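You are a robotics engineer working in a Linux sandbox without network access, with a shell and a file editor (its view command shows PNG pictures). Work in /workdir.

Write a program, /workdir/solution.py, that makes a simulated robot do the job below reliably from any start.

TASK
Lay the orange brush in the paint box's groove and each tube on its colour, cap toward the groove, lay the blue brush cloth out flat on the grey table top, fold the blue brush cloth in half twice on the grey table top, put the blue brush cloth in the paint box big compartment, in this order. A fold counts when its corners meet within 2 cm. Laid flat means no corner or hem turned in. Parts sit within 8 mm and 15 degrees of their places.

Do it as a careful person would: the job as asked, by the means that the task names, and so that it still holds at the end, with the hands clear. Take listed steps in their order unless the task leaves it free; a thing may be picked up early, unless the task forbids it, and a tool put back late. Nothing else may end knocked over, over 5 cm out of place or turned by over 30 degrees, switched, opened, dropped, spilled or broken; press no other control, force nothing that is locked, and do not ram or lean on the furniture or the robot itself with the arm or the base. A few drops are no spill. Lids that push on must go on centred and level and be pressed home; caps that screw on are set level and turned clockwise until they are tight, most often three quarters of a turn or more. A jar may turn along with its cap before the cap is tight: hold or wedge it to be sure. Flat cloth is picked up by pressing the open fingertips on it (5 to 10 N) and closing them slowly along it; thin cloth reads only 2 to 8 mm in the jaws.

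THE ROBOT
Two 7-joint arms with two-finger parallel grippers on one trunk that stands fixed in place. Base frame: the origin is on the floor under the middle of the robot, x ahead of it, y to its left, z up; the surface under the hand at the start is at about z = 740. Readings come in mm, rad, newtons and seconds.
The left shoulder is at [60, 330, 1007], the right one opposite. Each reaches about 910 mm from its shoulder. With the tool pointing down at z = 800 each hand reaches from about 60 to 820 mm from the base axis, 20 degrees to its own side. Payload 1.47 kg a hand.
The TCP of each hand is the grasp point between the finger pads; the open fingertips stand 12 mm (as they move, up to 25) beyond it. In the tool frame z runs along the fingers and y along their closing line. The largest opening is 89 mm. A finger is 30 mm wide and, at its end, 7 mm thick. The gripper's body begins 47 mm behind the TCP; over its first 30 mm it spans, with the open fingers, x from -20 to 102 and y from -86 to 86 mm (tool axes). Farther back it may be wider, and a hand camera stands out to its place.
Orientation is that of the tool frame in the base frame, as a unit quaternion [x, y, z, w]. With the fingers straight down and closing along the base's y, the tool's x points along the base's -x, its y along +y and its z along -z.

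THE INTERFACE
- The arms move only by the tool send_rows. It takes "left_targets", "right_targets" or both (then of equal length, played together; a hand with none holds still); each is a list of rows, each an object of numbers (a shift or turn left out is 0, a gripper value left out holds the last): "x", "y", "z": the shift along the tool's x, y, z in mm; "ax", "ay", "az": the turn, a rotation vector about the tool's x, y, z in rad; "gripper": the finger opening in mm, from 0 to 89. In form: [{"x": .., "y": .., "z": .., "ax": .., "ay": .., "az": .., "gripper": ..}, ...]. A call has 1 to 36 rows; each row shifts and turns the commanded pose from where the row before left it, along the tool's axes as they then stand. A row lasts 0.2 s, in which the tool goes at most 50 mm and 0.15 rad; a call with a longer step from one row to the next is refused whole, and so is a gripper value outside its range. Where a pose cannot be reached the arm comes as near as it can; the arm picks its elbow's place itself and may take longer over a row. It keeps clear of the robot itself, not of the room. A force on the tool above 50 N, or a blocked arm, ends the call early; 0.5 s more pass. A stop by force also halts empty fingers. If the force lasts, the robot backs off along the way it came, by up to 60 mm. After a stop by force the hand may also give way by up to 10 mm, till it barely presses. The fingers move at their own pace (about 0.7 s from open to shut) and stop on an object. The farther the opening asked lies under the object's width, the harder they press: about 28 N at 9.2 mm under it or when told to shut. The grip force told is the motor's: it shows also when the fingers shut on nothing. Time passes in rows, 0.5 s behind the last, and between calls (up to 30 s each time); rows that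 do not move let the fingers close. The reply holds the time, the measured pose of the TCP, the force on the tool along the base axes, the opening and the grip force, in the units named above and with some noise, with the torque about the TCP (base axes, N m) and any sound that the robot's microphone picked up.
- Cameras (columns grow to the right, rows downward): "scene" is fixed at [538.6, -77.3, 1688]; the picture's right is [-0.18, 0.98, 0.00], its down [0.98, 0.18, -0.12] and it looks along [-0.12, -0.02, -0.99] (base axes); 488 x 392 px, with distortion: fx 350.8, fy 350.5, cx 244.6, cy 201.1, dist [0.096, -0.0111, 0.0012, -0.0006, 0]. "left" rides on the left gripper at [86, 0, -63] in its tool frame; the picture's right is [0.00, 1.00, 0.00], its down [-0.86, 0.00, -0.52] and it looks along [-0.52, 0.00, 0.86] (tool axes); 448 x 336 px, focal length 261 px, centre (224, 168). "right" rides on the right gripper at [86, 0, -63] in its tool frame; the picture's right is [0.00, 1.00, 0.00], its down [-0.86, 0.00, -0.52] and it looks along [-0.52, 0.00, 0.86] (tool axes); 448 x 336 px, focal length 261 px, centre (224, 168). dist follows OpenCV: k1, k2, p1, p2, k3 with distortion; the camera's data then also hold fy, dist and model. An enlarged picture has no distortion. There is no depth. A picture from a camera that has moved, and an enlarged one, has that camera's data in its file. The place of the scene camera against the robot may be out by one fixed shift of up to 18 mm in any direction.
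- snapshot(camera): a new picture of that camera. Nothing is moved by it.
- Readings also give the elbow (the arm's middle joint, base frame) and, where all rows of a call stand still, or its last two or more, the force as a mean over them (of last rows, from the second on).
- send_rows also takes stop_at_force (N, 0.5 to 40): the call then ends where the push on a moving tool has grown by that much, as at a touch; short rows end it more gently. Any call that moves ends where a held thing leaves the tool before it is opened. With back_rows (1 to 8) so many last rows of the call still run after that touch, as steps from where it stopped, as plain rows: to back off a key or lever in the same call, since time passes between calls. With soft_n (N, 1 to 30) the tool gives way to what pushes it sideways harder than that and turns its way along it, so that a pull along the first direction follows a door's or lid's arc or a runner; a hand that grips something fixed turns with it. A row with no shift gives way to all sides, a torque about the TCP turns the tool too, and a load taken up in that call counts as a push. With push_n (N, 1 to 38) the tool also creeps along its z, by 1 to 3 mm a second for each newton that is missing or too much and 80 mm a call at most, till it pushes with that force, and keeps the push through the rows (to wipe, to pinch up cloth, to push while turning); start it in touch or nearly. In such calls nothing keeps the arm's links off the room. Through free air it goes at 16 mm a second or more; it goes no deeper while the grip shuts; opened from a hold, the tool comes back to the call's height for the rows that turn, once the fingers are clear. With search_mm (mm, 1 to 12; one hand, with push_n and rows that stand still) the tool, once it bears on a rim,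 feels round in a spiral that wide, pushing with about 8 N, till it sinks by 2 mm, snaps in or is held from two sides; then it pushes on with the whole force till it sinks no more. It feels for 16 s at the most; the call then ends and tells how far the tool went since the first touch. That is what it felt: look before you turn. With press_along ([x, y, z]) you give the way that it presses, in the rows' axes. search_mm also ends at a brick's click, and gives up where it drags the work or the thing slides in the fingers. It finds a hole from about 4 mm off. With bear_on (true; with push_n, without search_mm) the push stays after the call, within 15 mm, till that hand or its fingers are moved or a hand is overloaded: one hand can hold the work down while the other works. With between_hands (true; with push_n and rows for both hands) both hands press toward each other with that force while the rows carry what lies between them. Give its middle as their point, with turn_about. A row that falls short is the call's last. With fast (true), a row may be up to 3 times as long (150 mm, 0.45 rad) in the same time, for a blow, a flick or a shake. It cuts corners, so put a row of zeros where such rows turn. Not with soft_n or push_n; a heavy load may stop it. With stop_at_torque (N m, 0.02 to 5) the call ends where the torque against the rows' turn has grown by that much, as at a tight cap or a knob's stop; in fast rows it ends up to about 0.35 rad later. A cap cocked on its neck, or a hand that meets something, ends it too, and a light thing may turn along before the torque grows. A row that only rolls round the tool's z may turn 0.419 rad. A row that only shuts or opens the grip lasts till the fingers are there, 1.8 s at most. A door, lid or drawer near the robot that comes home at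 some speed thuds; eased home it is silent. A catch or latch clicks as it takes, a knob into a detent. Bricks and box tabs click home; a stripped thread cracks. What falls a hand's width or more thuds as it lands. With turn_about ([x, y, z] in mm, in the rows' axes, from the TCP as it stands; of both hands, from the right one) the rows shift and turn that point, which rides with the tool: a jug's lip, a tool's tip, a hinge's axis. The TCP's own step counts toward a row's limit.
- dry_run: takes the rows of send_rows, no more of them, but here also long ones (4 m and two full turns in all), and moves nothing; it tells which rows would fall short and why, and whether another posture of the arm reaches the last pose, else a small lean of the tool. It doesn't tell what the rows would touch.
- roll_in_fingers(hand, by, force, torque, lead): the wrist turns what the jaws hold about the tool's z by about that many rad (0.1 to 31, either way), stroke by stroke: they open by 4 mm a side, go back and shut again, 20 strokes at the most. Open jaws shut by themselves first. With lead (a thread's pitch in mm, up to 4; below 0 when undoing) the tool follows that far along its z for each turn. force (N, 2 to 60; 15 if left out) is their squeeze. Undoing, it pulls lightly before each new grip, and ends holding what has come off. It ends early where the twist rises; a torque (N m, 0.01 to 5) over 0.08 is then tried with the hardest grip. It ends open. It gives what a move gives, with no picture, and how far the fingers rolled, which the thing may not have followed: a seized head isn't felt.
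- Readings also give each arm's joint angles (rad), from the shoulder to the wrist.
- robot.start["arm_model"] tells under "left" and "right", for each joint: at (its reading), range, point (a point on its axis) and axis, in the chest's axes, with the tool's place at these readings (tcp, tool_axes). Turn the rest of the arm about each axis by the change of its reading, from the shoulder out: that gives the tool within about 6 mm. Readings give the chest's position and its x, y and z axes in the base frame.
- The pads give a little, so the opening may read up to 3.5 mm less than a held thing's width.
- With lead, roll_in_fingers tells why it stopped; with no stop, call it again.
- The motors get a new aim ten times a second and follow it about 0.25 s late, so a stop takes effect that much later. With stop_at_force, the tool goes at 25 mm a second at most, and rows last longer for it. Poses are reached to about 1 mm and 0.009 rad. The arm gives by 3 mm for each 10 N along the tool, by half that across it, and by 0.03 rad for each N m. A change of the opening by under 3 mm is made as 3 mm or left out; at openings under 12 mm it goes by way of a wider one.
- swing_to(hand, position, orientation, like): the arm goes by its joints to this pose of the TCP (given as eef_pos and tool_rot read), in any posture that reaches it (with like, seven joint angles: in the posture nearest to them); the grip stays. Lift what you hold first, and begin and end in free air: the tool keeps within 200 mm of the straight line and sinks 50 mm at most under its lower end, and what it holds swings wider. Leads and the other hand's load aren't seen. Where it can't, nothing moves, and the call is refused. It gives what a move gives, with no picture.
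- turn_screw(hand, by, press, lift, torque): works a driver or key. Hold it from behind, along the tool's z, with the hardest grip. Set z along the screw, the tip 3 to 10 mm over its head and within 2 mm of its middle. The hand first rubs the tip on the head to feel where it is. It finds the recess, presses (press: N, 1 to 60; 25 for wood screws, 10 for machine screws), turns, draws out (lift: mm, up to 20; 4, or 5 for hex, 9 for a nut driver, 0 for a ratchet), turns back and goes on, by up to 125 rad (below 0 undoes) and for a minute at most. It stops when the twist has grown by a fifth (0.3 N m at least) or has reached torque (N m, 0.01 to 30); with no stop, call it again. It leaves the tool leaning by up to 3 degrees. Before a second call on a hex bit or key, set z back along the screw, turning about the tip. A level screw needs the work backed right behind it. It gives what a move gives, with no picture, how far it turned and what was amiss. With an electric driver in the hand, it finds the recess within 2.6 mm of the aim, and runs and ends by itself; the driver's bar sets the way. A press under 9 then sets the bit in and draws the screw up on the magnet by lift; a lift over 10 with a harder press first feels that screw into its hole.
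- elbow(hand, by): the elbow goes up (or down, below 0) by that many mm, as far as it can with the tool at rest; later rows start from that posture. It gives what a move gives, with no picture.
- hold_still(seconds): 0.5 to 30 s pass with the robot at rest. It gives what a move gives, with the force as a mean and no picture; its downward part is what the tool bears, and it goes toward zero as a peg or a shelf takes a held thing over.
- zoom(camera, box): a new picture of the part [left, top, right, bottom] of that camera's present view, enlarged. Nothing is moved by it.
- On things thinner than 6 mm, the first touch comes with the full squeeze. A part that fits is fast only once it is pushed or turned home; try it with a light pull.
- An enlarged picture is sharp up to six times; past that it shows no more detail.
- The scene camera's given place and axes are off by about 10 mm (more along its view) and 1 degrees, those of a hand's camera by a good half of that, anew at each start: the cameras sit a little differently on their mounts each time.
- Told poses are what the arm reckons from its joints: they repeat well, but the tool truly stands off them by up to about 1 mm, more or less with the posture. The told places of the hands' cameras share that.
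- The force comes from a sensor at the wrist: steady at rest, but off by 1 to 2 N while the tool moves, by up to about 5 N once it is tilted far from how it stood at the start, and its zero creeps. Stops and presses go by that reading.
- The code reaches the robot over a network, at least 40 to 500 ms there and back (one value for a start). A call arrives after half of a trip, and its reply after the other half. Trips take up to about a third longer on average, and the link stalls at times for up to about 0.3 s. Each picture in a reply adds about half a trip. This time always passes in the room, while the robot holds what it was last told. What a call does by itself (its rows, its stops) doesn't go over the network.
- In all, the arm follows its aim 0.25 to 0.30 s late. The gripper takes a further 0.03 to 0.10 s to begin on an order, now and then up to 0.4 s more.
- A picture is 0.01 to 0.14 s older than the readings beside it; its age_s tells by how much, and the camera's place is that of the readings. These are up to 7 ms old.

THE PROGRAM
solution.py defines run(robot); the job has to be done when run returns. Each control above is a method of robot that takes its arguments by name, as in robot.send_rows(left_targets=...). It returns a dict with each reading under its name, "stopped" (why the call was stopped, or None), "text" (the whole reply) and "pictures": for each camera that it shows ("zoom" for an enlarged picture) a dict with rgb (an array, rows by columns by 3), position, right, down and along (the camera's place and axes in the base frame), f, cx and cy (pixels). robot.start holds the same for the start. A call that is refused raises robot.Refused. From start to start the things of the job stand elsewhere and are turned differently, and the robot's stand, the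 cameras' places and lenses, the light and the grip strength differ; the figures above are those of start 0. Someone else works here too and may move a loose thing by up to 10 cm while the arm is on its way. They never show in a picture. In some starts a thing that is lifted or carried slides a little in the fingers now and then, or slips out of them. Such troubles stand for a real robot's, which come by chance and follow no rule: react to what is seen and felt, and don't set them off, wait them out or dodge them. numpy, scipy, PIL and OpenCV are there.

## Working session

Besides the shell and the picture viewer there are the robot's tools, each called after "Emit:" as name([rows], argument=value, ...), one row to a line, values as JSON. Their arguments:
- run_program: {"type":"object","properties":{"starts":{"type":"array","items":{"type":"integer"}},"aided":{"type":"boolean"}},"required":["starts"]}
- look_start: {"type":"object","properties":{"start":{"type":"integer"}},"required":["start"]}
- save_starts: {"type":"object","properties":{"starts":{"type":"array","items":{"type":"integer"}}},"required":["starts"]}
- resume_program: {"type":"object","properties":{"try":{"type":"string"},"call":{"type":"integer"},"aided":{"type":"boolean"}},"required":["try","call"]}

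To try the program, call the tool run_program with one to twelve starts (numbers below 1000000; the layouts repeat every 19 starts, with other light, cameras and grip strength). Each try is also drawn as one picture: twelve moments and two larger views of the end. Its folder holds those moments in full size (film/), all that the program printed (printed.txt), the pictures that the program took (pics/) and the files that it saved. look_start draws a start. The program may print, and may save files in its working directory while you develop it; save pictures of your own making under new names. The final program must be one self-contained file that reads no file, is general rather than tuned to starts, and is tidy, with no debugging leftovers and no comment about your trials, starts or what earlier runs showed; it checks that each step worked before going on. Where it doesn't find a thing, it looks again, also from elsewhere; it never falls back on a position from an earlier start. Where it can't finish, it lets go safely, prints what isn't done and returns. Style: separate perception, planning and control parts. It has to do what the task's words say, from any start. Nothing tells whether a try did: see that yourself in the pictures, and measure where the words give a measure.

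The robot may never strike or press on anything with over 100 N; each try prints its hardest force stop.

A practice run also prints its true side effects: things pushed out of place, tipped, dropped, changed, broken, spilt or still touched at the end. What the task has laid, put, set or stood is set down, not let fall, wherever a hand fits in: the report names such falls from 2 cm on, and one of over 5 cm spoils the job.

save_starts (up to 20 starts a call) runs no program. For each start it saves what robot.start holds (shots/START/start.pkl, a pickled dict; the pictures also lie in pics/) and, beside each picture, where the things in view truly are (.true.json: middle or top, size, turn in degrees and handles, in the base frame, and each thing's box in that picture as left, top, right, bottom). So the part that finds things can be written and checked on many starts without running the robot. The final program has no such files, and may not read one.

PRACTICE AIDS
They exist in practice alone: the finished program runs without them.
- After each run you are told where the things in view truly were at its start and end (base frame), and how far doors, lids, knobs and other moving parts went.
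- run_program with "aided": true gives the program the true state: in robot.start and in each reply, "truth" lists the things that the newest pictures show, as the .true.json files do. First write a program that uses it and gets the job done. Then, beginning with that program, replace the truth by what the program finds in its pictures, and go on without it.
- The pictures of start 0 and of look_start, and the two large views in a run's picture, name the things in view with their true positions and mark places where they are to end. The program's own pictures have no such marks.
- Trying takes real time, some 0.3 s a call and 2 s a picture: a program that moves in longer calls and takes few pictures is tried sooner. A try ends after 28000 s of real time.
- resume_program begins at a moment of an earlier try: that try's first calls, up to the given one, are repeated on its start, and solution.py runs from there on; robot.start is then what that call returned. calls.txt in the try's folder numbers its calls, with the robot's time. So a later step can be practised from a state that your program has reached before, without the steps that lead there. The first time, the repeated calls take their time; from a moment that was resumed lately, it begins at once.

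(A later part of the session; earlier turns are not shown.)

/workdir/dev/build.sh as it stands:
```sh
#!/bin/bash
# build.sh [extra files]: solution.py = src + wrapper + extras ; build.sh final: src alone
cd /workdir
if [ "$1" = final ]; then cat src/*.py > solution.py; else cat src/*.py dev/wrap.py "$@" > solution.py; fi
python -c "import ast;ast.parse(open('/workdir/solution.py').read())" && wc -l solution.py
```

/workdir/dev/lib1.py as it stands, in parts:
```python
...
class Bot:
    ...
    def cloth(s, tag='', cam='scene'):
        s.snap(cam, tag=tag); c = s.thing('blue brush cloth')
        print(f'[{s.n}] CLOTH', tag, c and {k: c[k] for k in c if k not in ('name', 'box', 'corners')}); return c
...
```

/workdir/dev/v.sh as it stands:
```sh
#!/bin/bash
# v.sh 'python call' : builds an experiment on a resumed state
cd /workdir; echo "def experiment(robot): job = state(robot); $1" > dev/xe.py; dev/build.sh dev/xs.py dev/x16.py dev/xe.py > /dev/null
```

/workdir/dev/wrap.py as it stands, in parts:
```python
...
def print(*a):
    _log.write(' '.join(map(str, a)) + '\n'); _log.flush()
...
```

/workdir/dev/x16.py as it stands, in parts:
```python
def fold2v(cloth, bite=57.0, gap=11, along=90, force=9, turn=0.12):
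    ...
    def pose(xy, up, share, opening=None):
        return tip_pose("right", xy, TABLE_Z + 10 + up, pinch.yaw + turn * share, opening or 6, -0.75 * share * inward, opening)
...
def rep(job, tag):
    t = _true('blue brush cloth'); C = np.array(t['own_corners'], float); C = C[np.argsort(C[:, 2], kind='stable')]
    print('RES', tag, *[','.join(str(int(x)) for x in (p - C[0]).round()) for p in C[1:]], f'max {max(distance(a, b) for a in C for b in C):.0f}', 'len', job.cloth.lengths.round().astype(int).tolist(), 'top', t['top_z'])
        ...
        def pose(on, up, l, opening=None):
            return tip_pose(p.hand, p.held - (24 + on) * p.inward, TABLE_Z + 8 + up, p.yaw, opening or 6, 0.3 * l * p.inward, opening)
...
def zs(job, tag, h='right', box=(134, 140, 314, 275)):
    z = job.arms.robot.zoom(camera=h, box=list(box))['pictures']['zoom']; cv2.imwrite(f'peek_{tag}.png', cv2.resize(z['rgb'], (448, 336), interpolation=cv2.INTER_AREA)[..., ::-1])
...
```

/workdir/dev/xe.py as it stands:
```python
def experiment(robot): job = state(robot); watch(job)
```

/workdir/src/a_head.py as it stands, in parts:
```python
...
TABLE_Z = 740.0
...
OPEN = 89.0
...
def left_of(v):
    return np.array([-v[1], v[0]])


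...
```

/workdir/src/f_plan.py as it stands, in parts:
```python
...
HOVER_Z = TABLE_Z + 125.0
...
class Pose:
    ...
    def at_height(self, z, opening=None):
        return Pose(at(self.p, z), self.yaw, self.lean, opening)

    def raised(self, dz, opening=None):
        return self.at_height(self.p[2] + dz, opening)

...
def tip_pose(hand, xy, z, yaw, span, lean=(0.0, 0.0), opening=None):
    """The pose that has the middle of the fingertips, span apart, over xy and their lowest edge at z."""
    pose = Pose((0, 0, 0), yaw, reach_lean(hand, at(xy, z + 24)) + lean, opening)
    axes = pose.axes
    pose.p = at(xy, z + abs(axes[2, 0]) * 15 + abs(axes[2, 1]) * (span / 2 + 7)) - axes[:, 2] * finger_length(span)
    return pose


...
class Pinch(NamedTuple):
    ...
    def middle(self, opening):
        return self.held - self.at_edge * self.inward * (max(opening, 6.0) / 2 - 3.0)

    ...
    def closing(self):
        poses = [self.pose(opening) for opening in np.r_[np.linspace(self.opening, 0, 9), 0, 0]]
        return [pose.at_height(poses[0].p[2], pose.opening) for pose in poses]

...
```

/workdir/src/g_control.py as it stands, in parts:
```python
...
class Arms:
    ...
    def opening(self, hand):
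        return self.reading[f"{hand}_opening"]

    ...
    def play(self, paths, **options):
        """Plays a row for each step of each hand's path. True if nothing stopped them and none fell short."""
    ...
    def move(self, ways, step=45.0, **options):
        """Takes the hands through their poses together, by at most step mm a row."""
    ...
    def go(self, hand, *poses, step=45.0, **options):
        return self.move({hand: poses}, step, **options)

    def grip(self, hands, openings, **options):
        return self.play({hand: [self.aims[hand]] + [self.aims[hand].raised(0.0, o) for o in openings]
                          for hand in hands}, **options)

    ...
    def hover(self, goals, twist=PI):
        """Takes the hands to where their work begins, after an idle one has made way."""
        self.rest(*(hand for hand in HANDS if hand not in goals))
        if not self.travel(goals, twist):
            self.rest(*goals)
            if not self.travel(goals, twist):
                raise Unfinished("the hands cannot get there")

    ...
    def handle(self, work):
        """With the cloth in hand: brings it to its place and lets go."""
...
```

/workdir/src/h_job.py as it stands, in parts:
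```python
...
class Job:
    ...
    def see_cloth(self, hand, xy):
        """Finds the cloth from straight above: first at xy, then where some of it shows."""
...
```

Emit:
resume_program(try="078_start375", call=167, aided=true)

```text
start 375: the program ran to its end; ended at 430 s after 15 calls; force stops 0; side effects: none; picture: runs/079_start375/film.png
truly, at the start (base frame, mm): white small tube middle [548.0, 246.0, 754.0], turned -90.0 degrees; yellow small tube middle [444.0, 114.0, 754.0], turned 90.0 degrees; red small tube middle [548.0, 115.0, 754.0], turned 90.0 degrees; green small tube middle [444.0, 246.0, 754.0], turned -90.0 degrees; blue small tube middle [496.0, 114.0, 754.0], turned 90.0 degrees; black small tube middle [496.0, 246.0, 754.0], turned -90.0 degrees; blue brush cloth middle [734.0, 163.0, 746.0], its own corners [[571.0, 338.0, 769.0], [539.0, 44.0, 770.0], [892.0, -7.0, 741.0], [924.0, 294.0, 741.0]], 100% lying open; grey table top top [573.0, -270.0, 740.0], turned 90.0 degrees; paint box big compartment top [512.0, 180.0, 746.0], turned -90.0 degrees; canvas key middle [441.0, 419.0, 759.0], turned -180.0 degrees; canvas key middle [493.0, 419.0, 759.0], turned -180.0 degrees; canvas key middle [389.0, 419.0, 759.0], turned -180.0 degrees; paint box middle [438.0, 180.0, 753.0], turned -90.0 degrees; key rest middle [415.0, 455.0, 748.0], turned -90.0 degrees; canvas key middle [441.0, 499.0, 759.0], turned -180.0 degrees; canvas key middle [493.0, 499.0, 759.0], turned -180.0 degrees
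truly, at the end (base frame, mm): white small tube middle [325.0, 288.0, 754.0], turned -4.0 degrees; yellow small tube middle [324.0, 248.0, 754.0], turned 0.0 degrees; red small tube middle [323.0, 205.0, 754.0], turned 0.0 degrees; green small tube middle [325.0, 160.0, 754.0], turned -1.0 degrees; blue small tube middle [322.0, 116.0, 754.0], turned -1.0 degrees; black small tube middle [326.0, 74.0, 754.0], turned 0.0 degrees; orange brush middle [398.0, 180.0, 752.0], turned -90.0 degrees; blue brush cloth middle [493.0, -200.0, 748.0], its own corners [[597.0, -80.0, 741.0], [570.0, -294.0, 741.0], [573.0, -295.0, 743.0], [522.0, -204.0, 744.0]], 34% lying open; grey table top top [573.0, -270.0, 740.0], turned 90.0 degrees; paint box big compartment top [512.0, 181.0, 746.0], turned -90.0 degrees; canvas key middle [337.0, 499.0, 759.0], turned -180.0 degrees; canvas key middle [389.0, 499.0, 759.0], turned -180.0 degrees; canvas key middle [441.0, 499.0, 759.0], turned -180.0 degrees; canvas key middle [337.0, 419.0, 759.0], turned -180.0 degrees; canvas key middle [389.0, 419.0, 759.0], turned -180.0 degrees; key rest middle [415.0, 455.0, 748.0], turned -90.0 degrees
```

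```bash
cd /workdir && cat > dev/lr.sh <<'EOF'
#!/bin/bash
# lr.sh n: RES lines of the last n tries; their peeks in v/a.png
cd /workdir; D=$(ls -d runs/* | sort | tail -${1:-1}); for d in $D; do echo "${d#runs/}: $(grep -E 'RES|CRASH|STOP|Error' $d/log.txt | sed 's/^RES //' | tr '\n' '|')"; done
python - $D <<'PY'
import sys,glob,cv2,numpy as np
rows=[[cv2.putText(cv2.imread(f),f[5:8]+f[-7:-4],(3,14),0,0.5,(0,255,255),1) for f in sorted(glob.glob(d+'/peek*.png'))] for d in sys.argv[1:]]; rows=[r for r in rows if r]
if rows:
    n=max(map(len,rows)); cv2.imwrite('v/a.png',np.vstack([np.hstack(r+[0*r[0]]*(n-len(r))) for r in rows]))
PY
EOF
chmod +x dev/lr.sh; dev/lr.sh 1
```

```text
079_start375: air F-0.3,0.2 T0.028,0.081 z767.7 l0.026 o67.5|press F9.7,1.6 T-0.138,-0.113 z759.7 l0.028 o68.9|shut F8.4,-3.1 T-0.007,-0.130 z766.3 l0.056 o13.5|2.0 {} o13.2 -27,-214,0 -24,-215,2 -75,-124,3 max 216 len [154, 181, 263, 236] top 779.0|
```

View /workdir/v/a.png

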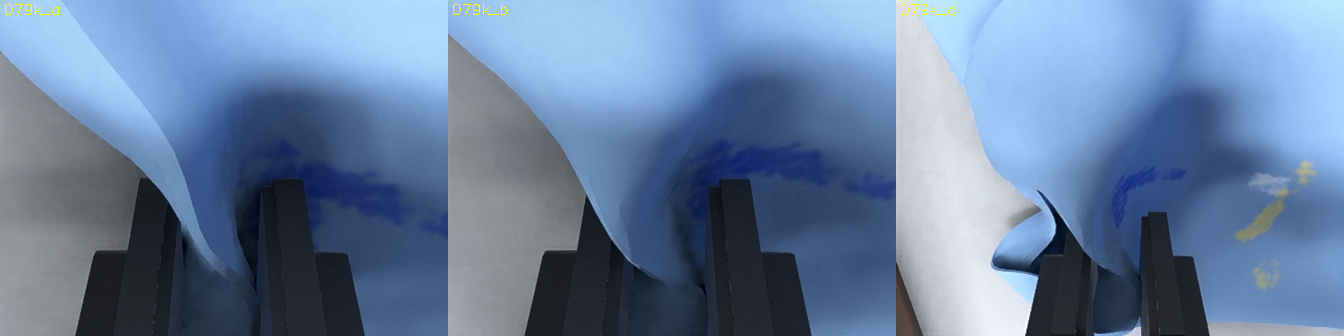

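```bash
cd /workdir && cat >> dev/x16.py <<'EOF'
def higher(job, up=7, wider=7, pics=True, always=False, **kw):
    A = job.arms; w = fold2v(job.cloth, **kw); p = w.pinch; h = 'right'; P = {h: p}; o = []
    A.hover({h: p.pose(p.opening).at_height(HOVER_Z, OPEN)}, twist=0.9)
    A.move({h: [p.pose(p.opening, 35)]}, 25); A.move({h: [p.pose(p.opening, 4)]}, 12)
    A.grip(P, [None] * 5, push_n=p.force); A.play({h: p.closing()}, push_n=p.force); o.append(A.opening(h)); done = 0
    for _ in range(2):
        if A.opening(h) < 9: break
        a = A.aims[h]; g = A.opening(h) + wider
        A.play({h: [a, a.raised(0, g), a.raised(up / 2, g), a.raised(up, g), a.raised(up, g), a.raised(up, g - 6), a.raised(up, 6), a.raised(up, 0), a.raised(up, 0)]}); o.append(A.opening(h)); done += up
        if pics: zs(job, f'a{len(o)}')
    A.play({h: [A.aims[h].raised(u) for u in (0, 1, 2, 3, 4, 5, 6, 11, 16, 16)]}); o.append(A.opening(h))
    if pics: A.go(h, w.way[0], step=14); zs(job, 'c', box=(74, 70, 374, 295))
    A.handle({h: w}); job.see_cloth(h, job.cloth.centre - (0, 70)); rep(job, f'up{up} {kw} o{o}')
EOF
dev/v.sh 'higher(job)'
```

```text
(no output)
```

Emit:
resume_program(try="078_start375", call=167, aided=true)

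```text
start 375: the program ran to its end; ended at 434 s after 16 calls; force stops 0; side effects: none; picture: runs/080_start375/film.png
truly, at the start (base frame, mm): white small tube middle [548.0, 246.0, 754.0], turned -90.0 degrees; yellow small tube middle [444.0, 114.0, 754.0], turned 90.0 degrees; red small tube middle [548.0, 115.0, 754.0], turned 90.0 degrees; green small tube middle [444.0, 246.0, 754.0], turned -90.0 degrees; blue small tube middle [496.0, 114.0, 754.0], turned 90.0 degrees; black small tube middle [496.0, 246.0, 754.0], turned -90.0 degrees; blue brush cloth middle [734.0, 163.0, 746.0], its own corners [[571.0, 338.0, 769.0], [539.0, 44.0, 770.0], [892.0, -7.0, 741.0], [924.0, 294.0, 741.0]], 100% lying open; grey table top top [573.0, -270.0, 740.0], turned 90.0 degrees; paint box big compartment top [512.0, 180.0, 746.0], turned -90.0 degrees; canvas key middle [441.0, 419.0, 759.0], turned -180.0 degrees; canvas key middle [493.0, 419.0, 759.0], turned -180.0 degrees; canvas key middle [389.0, 419.0, 759.0], turned -180.0 degrees; paint box middle [438.0, 180.0, 753.0], turned -90.0 degrees; key rest middle [415.0, 455.0, 748.0], turned -90.0 degrees; canvas key middle [441.0, 499.0, 759.0], turned -180.0 degrees; canvas key middle [493.0, 499.0, 759.0], turned -180.0 degrees
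truly, at the end (base frame, mm): white small tube middle [325.0, 288.0, 754.0], turned -4.0 degrees; yellow small tube middle [324.0, 248.0, 754.0], turned 0.0 degrees; red small tube middle [323.0, 205.0, 754.0], turned 0.0 degrees; green small tube middle [325.0, 160.0, 754.0], turned -1.0 degrees; blue small tube middle [322.0, 116.0, 754.0], turned -1.0 degrees; black small tube middle [326.0, 74.0, 754.0], turned 0.0 degrees; orange brush middle [398.0, 180.0, 752.0], turned -90.0 degrees; blue brush cloth middle [489.0, -225.0, 745.0], its own corners [[575.0, -285.0, 748.0], [570.0, -295.0, 741.0], [573.0, -296.0, 743.0], [577.0, -301.0, 744.0]], 28% lying open; grey table top top [573.0, -270.0, 740.0], turned 90.0 degrees; paint box big compartment top [512.0, 181.0, 746.0], turned -90.0 degrees; canvas key middle [337.0, 499.0, 759.0], turned -180.0 degrees; canvas key middle [389.0, 499.0, 759.0], turned -180.0 degrees; canvas key middle [441.0, 499.0, 759.0], turned -180.0 degrees; canvas key middle [337.0, 419.0, 759.0], turned -180.0 degrees; canvas key middle [389.0, 419.0, 759.0], turned -180.0 degrees; key rest middle [415.0, 455.0, 748.0], turned -90.0 degrees
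```

```bash
cd /workdir && dev/lr.sh 1
```

```text
080_start375: up7 {} o[13.5, 12.7, 3.2, 3.2] 3,-1,2 7,-6,3 5,10,7 max 17 len [150, 189, 158, 184] top 775.0|
```

View /workdir/v/a.png

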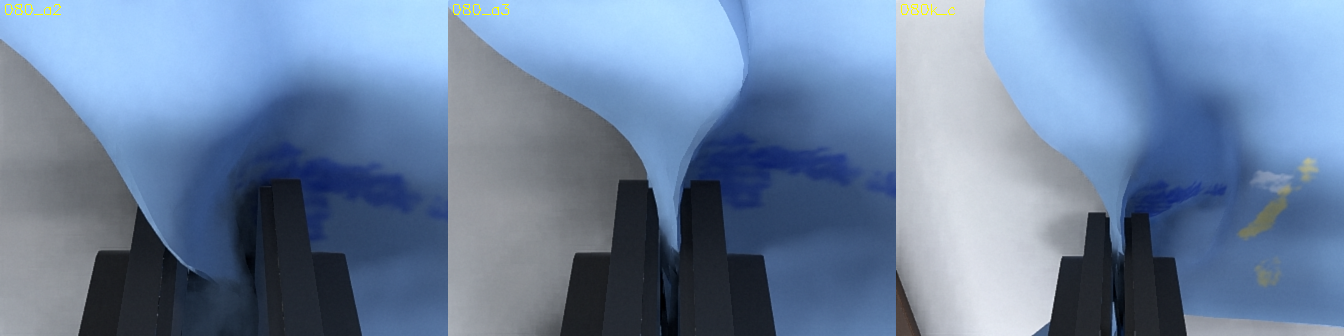

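```bash
cd /workdir && cat >> dev/x16.py <<'EOF'
def quick(job, drop=2.0, steps=9, share=0.0, pre=0.0, full=True, tilt=0.0, **kw):
    A = job.arms; w = fold2v(job.cloth, **kw); p = w.pinch; h = 'right'; P = {h: p}
    def pose(opening, dz=0.0):
        lean = p.inward * math.asin(drop / (max(opening, 24.0) + 7)) + tilt * left_of(p.inward)
        back = share * (p.opening - max(opening, 6)) + pre * min((p.opening - opening) / 8, 1)
        return tip_pose(h, p.middle(opening) - back * p.inward, TABLE_Z + 3 + dz, p.yaw, p.opening, lean, opening)
    A.hover({h: pose(p.opening).at_height(HOVER_Z, OPEN)}, twist=0.9)
    A.move({h: [pose(p.opening, 35)]}, 25); A.move({h: [pose(p.opening, 4)]}, 12)
    A.grip(P, [None] * 5, push_n=p.force)
    C = [pose(o) for o in np.r_[np.linspace(p.opening, 0, steps), 0, 0]]
    A.play({h: [c.at_height(C[0].p[2], c.opening) for c in C]}, push_n=p.force); o = A.opening(h)
    tag = f'drop{drop} steps{steps} share{share} pre{pre} tilt{tilt} {kw} o{o}'
    if o > 12.5 or not full: return print('RES', tag)
    A.play({h: [A.aims[h].raised(up) for up in (0, 1, 2, 3, 4, 5, 6, 11, 16, 16)]})
    A.handle({h: w}); job.see_cloth(h, job.cloth.centre - (0, 70)); rep(job, tag)
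EOF
dev/v.sh 'quick(job, along=78)'
```

```text
(no output)
```

Emit:
resume_program(try="078_start375", call=167, aided=true)

```text
start 375: the program ran to its end; ended at 428 s after 10 calls; force stops 0; side effects: none; picture: runs/081_start375/film.png
truly, at the start (base frame, mm): white small tube middle [548.0, 246.0, 754.0], turned -90.0 degrees; yellow small tube middle [444.0, 114.0, 754.0], turned 90.0 degrees; red small tube middle [548.0, 115.0, 754.0], turned 90.0 degrees; green small tube middle [444.0, 246.0, 754.0], turned -90.0 degrees; blue small tube middle [496.0, 114.0, 754.0], turned 90.0 degrees; black small tube middle [496.0, 246.0, 754.0], turned -90.0 degrees; blue brush cloth middle [734.0, 163.0, 746.0], its own corners [[571.0, 338.0, 769.0], [539.0, 44.0, 770.0], [892.0, -7.0, 741.0], [924.0, 294.0, 741.0]], 100% lying open; grey table top top [573.0, -270.0, 740.0], turned 90.0 degrees; paint box big compartment top [512.0, 180.0, 746.0], turned -90.0 degrees; canvas key middle [441.0, 419.0, 759.0], turned -180.0 degrees; canvas key middle [493.0, 419.0, 759.0], turned -180.0 degrees; canvas key middle [389.0, 419.0, 759.0], turned -180.0 degrees; paint box middle [438.0, 180.0, 753.0], turned -90.0 degrees; key rest middle [415.0, 455.0, 748.0], turned -90.0 degrees; canvas key middle [441.0, 499.0, 759.0], turned -180.0 degrees; canvas key middle [493.0, 499.0, 759.0], turned -180.0 degrees
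truly, at the end (base frame, mm): white small tube middle [325.0, 288.0, 754.0], turned -4.0 degrees; yellow small tube middle [324.0, 248.0, 754.0], turned 0.0 degrees; red small tube middle [323.0, 205.0, 754.0], turned 0.0 degrees; green small tube middle [325.0, 160.0, 754.0], turned -1.0 degrees; blue small tube middle [322.0, 116.0, 754.0], turned -1.0 degrees; black small tube middle [326.0, 74.0, 754.0], turned 0.0 degrees; orange brush middle [398.0, 180.0, 752.0], turned -90.0 degrees; blue brush cloth middle [487.0, -224.0, 746.0], its own corners [[569.0, -290.0, 749.0], [570.0, -295.0, 741.0], [573.0, -296.0, 743.0], [565.0, -298.0, 745.0]], 27% lying open; grey table top top [573.0, -270.0, 740.0], turned 90.0 degrees; paint box big compartment top [512.0, 181.0, 746.0], turned -90.0 degrees; canvas key middle [337.0, 499.0, 759.0], turned -180.0 degrees; canvas key middle [389.0, 499.0, 759.0], turned -180.0 degrees; canvas key middle [441.0, 499.0, 759.0], turned -180.0 degrees; canvas key middle [337.0, 419.0, 759.0], turned -180.0 degrees; canvas key middle [389.0, 419.0, 759.0], turned -180.0 degrees; key rest middle [415.0, 455.0, 748.0], turned -90.0 degrees
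```

```bash
cd /workdir && dev/lr.sh 1; dev/v.sh 'quick(job, pre=3.0)'
```

```text
081_start375: drop2.0 steps9 share0.0 pre0.0 tilt0.0 {'along': 78} o7.6 3,-1,2 -5,-3,4 -1,5,8 max 10 len [156, 183, 155, 183] top 773.0|
```

Emit:
resume_program(try="078_start375", call=167, aided=true)

```text
start 375: the program ran to its end; ended at 413 s after 5 calls; force stops 0; side effects: brush cloth is still touched; picture: runs/082_start375/film.png
truly, at the start (base frame, mm): white small tube middle [548.0, 246.0, 754.0], turned -90.0 degrees; yellow small tube middle [444.0, 114.0, 754.0], turned 90.0 degrees; red small tube middle [548.0, 115.0, 754.0], turned 90.0 degrees; green small tube middle [444.0, 246.0, 754.0], turned -90.0 degrees; blue small tube middle [496.0, 114.0, 754.0], turned 90.0 degrees; black small tube middle [496.0, 246.0, 754.0], turned -90.0 degrees; blue brush cloth middle [734.0, 163.0, 746.0], its own corners [[571.0, 338.0, 769.0], [539.0, 44.0, 770.0], [892.0, -7.0, 741.0], [924.0, 294.0, 741.0]], 100% lying open; grey table top top [573.0, -270.0, 740.0], turned 90.0 degrees; paint box big compartment top [512.0, 180.0, 746.0], turned -90.0 degrees; canvas key middle [441.0, 419.0, 759.0], turned -180.0 degrees; canvas key middle [493.0, 419.0, 759.0], turned -180.0 degrees; canvas key middle [389.0, 419.0, 759.0], turned -180.0 degrees; paint box middle [438.0, 180.0, 753.0], turned -90.0 degrees; key rest middle [415.0, 455.0, 748.0], turned -90.0 degrees; canvas key middle [441.0, 499.0, 759.0], turned -180.0 degrees; canvas key middle [493.0, 499.0, 759.0], turned -180.0 degrees
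truly, at the end (base frame, mm): white small tube middle [325.0, 288.0, 754.0], turned -4.0 degrees; yellow small tube middle [324.0, 248.0, 754.0], turned 0.0 degrees; red small tube middle [323.0, 205.0, 754.0], turned 0.0 degrees; green small tube middle [325.0, 160.0, 754.0], turned -1.0 degrees; blue small tube middle [322.0, 116.0, 754.0], turned -1.0 degrees; black small tube middle [326.0, 74.0, 754.0], turned 0.0 degrees; orange brush middle [398.0, 180.0, 752.0], turned -90.0 degrees; blue brush cloth middle [485.0, -149.0, 744.0], its own corners [[556.0, 4.0, 744.0], [570.0, -292.0, 741.0], [573.0, -292.0, 743.0], [552.0, 2.0, 748.0]], 48% lying open; grey table top top [573.0, -270.0, 740.0], turned 90.0 degrees; paint box big compartment top [512.0, 181.0, 746.0], turned -90.0 degrees; paint box middle [438.0, 182.0, 753.0], turned -90.0 degrees; canvas key middle [337.0, 499.0, 759.0], turned -180.0 degrees; canvas key middle [389.0, 499.0, 759.0], turned -180.0 degrees; canvas key middle [441.0, 499.0, 759.0], turned -180.0 degrees; canvas key middle [337.0, 419.0, 759.0], turned -180.0 degrees; canvas key middle [389.0, 419.0, 759.0], turned -180.0 degrees
```

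```bash
cd /workdir && dev/lr.sh 1; dev/v.sh 'quick(job, steps=20)'
```

```text
082_start375: drop2.0 steps9 share0.0 pre3.0 tilt0.0 {} o13.5|
```

Emit:
resume_program(try="078_start375", call=167, aided=true)

```text
start 375: the program ran to its end; ended at 416 s after 5 calls; force stops 0; side effects: brush cloth is still touched; picture: runs/083_start375/film.png
truly, at the start (base frame, mm): white small tube middle [548.0, 246.0, 754.0], turned -90.0 degrees; yellow small tube middle [444.0, 114.0, 754.0], turned 90.0 degrees; red small tube middle [548.0, 115.0, 754.0], turned 90.0 degrees; green small tube middle [444.0, 246.0, 754.0], turned -90.0 degrees; blue small tube middle [496.0, 114.0, 754.0], turned 90.0 degrees; black small tube middle [496.0, 246.0, 754.0], turned -90.0 degrees; blue brush cloth middle [734.0, 163.0, 746.0], its own corners [[571.0, 338.0, 769.0], [539.0, 44.0, 770.0], [892.0, -7.0, 741.0], [924.0, 294.0, 741.0]], 100% lying open; grey table top top [573.0, -270.0, 740.0], turned 90.0 degrees; paint box big compartment top [512.0, 180.0, 746.0], turned -90.0 degrees; canvas key middle [441.0, 419.0, 759.0], turned -180.0 degrees; canvas key middle [493.0, 419.0, 759.0], turned -180.0 degrees; canvas key middle [389.0, 419.0, 759.0], turned -180.0 degrees; paint box middle [438.0, 180.0, 753.0], turned -90.0 degrees; key rest middle [415.0, 455.0, 748.0], turned -90.0 degrees; canvas key middle [441.0, 499.0, 759.0], turned -180.0 degrees; canvas key middle [493.0, 499.0, 759.0], turned -180.0 degrees
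truly, at the end (base frame, mm): white small tube middle [325.0, 288.0, 754.0], turned -4.0 degrees; yellow small tube middle [324.0, 248.0, 754.0], turned 0.0 degrees; red small tube middle [323.0, 205.0, 754.0], turned 0.0 degrees; green small tube middle [325.0, 160.0, 754.0], turned -1.0 degrees; blue small tube middle [322.0, 116.0, 754.0], turned -1.0 degrees; black small tube middle [326.0, 74.0, 754.0], turned 0.0 degrees; orange brush middle [398.0, 180.0, 752.0], turned -90.0 degrees; blue brush cloth middle [485.0, -153.0, 744.0], its own corners [[555.0, -1.0, 741.0], [570.0, -296.0, 741.0], [573.0, -297.0, 743.0], [554.0, -2.0, 745.0]], 48% lying open; grey table top top [573.0, -270.0, 740.0], turned 90.0 degrees; paint box big compartment top [512.0, 181.0, 746.0], turned -90.0 degrees; paint box middle [438.0, 182.0, 753.0], turned -90.0 degrees; canvas key middle [337.0, 499.0, 759.0], turned -180.0 degrees; canvas key middle [389.0, 499.0, 759.0], turned -180.0 degrees; canvas key middle [441.0, 499.0, 759.0], turned -180.0 degrees; canvas key middle [337.0, 419.0, 759.0], turned -180.0 degrees; canvas key middle [389.0, 419.0, 759.0], turned -180.0 degrees
```

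```bash
cd /workdir && dev/lr.sh 1
```

```text
083_start375: drop2.0 steps20 share0.0 pre0.0 tilt0.0 {} o13.5|
```

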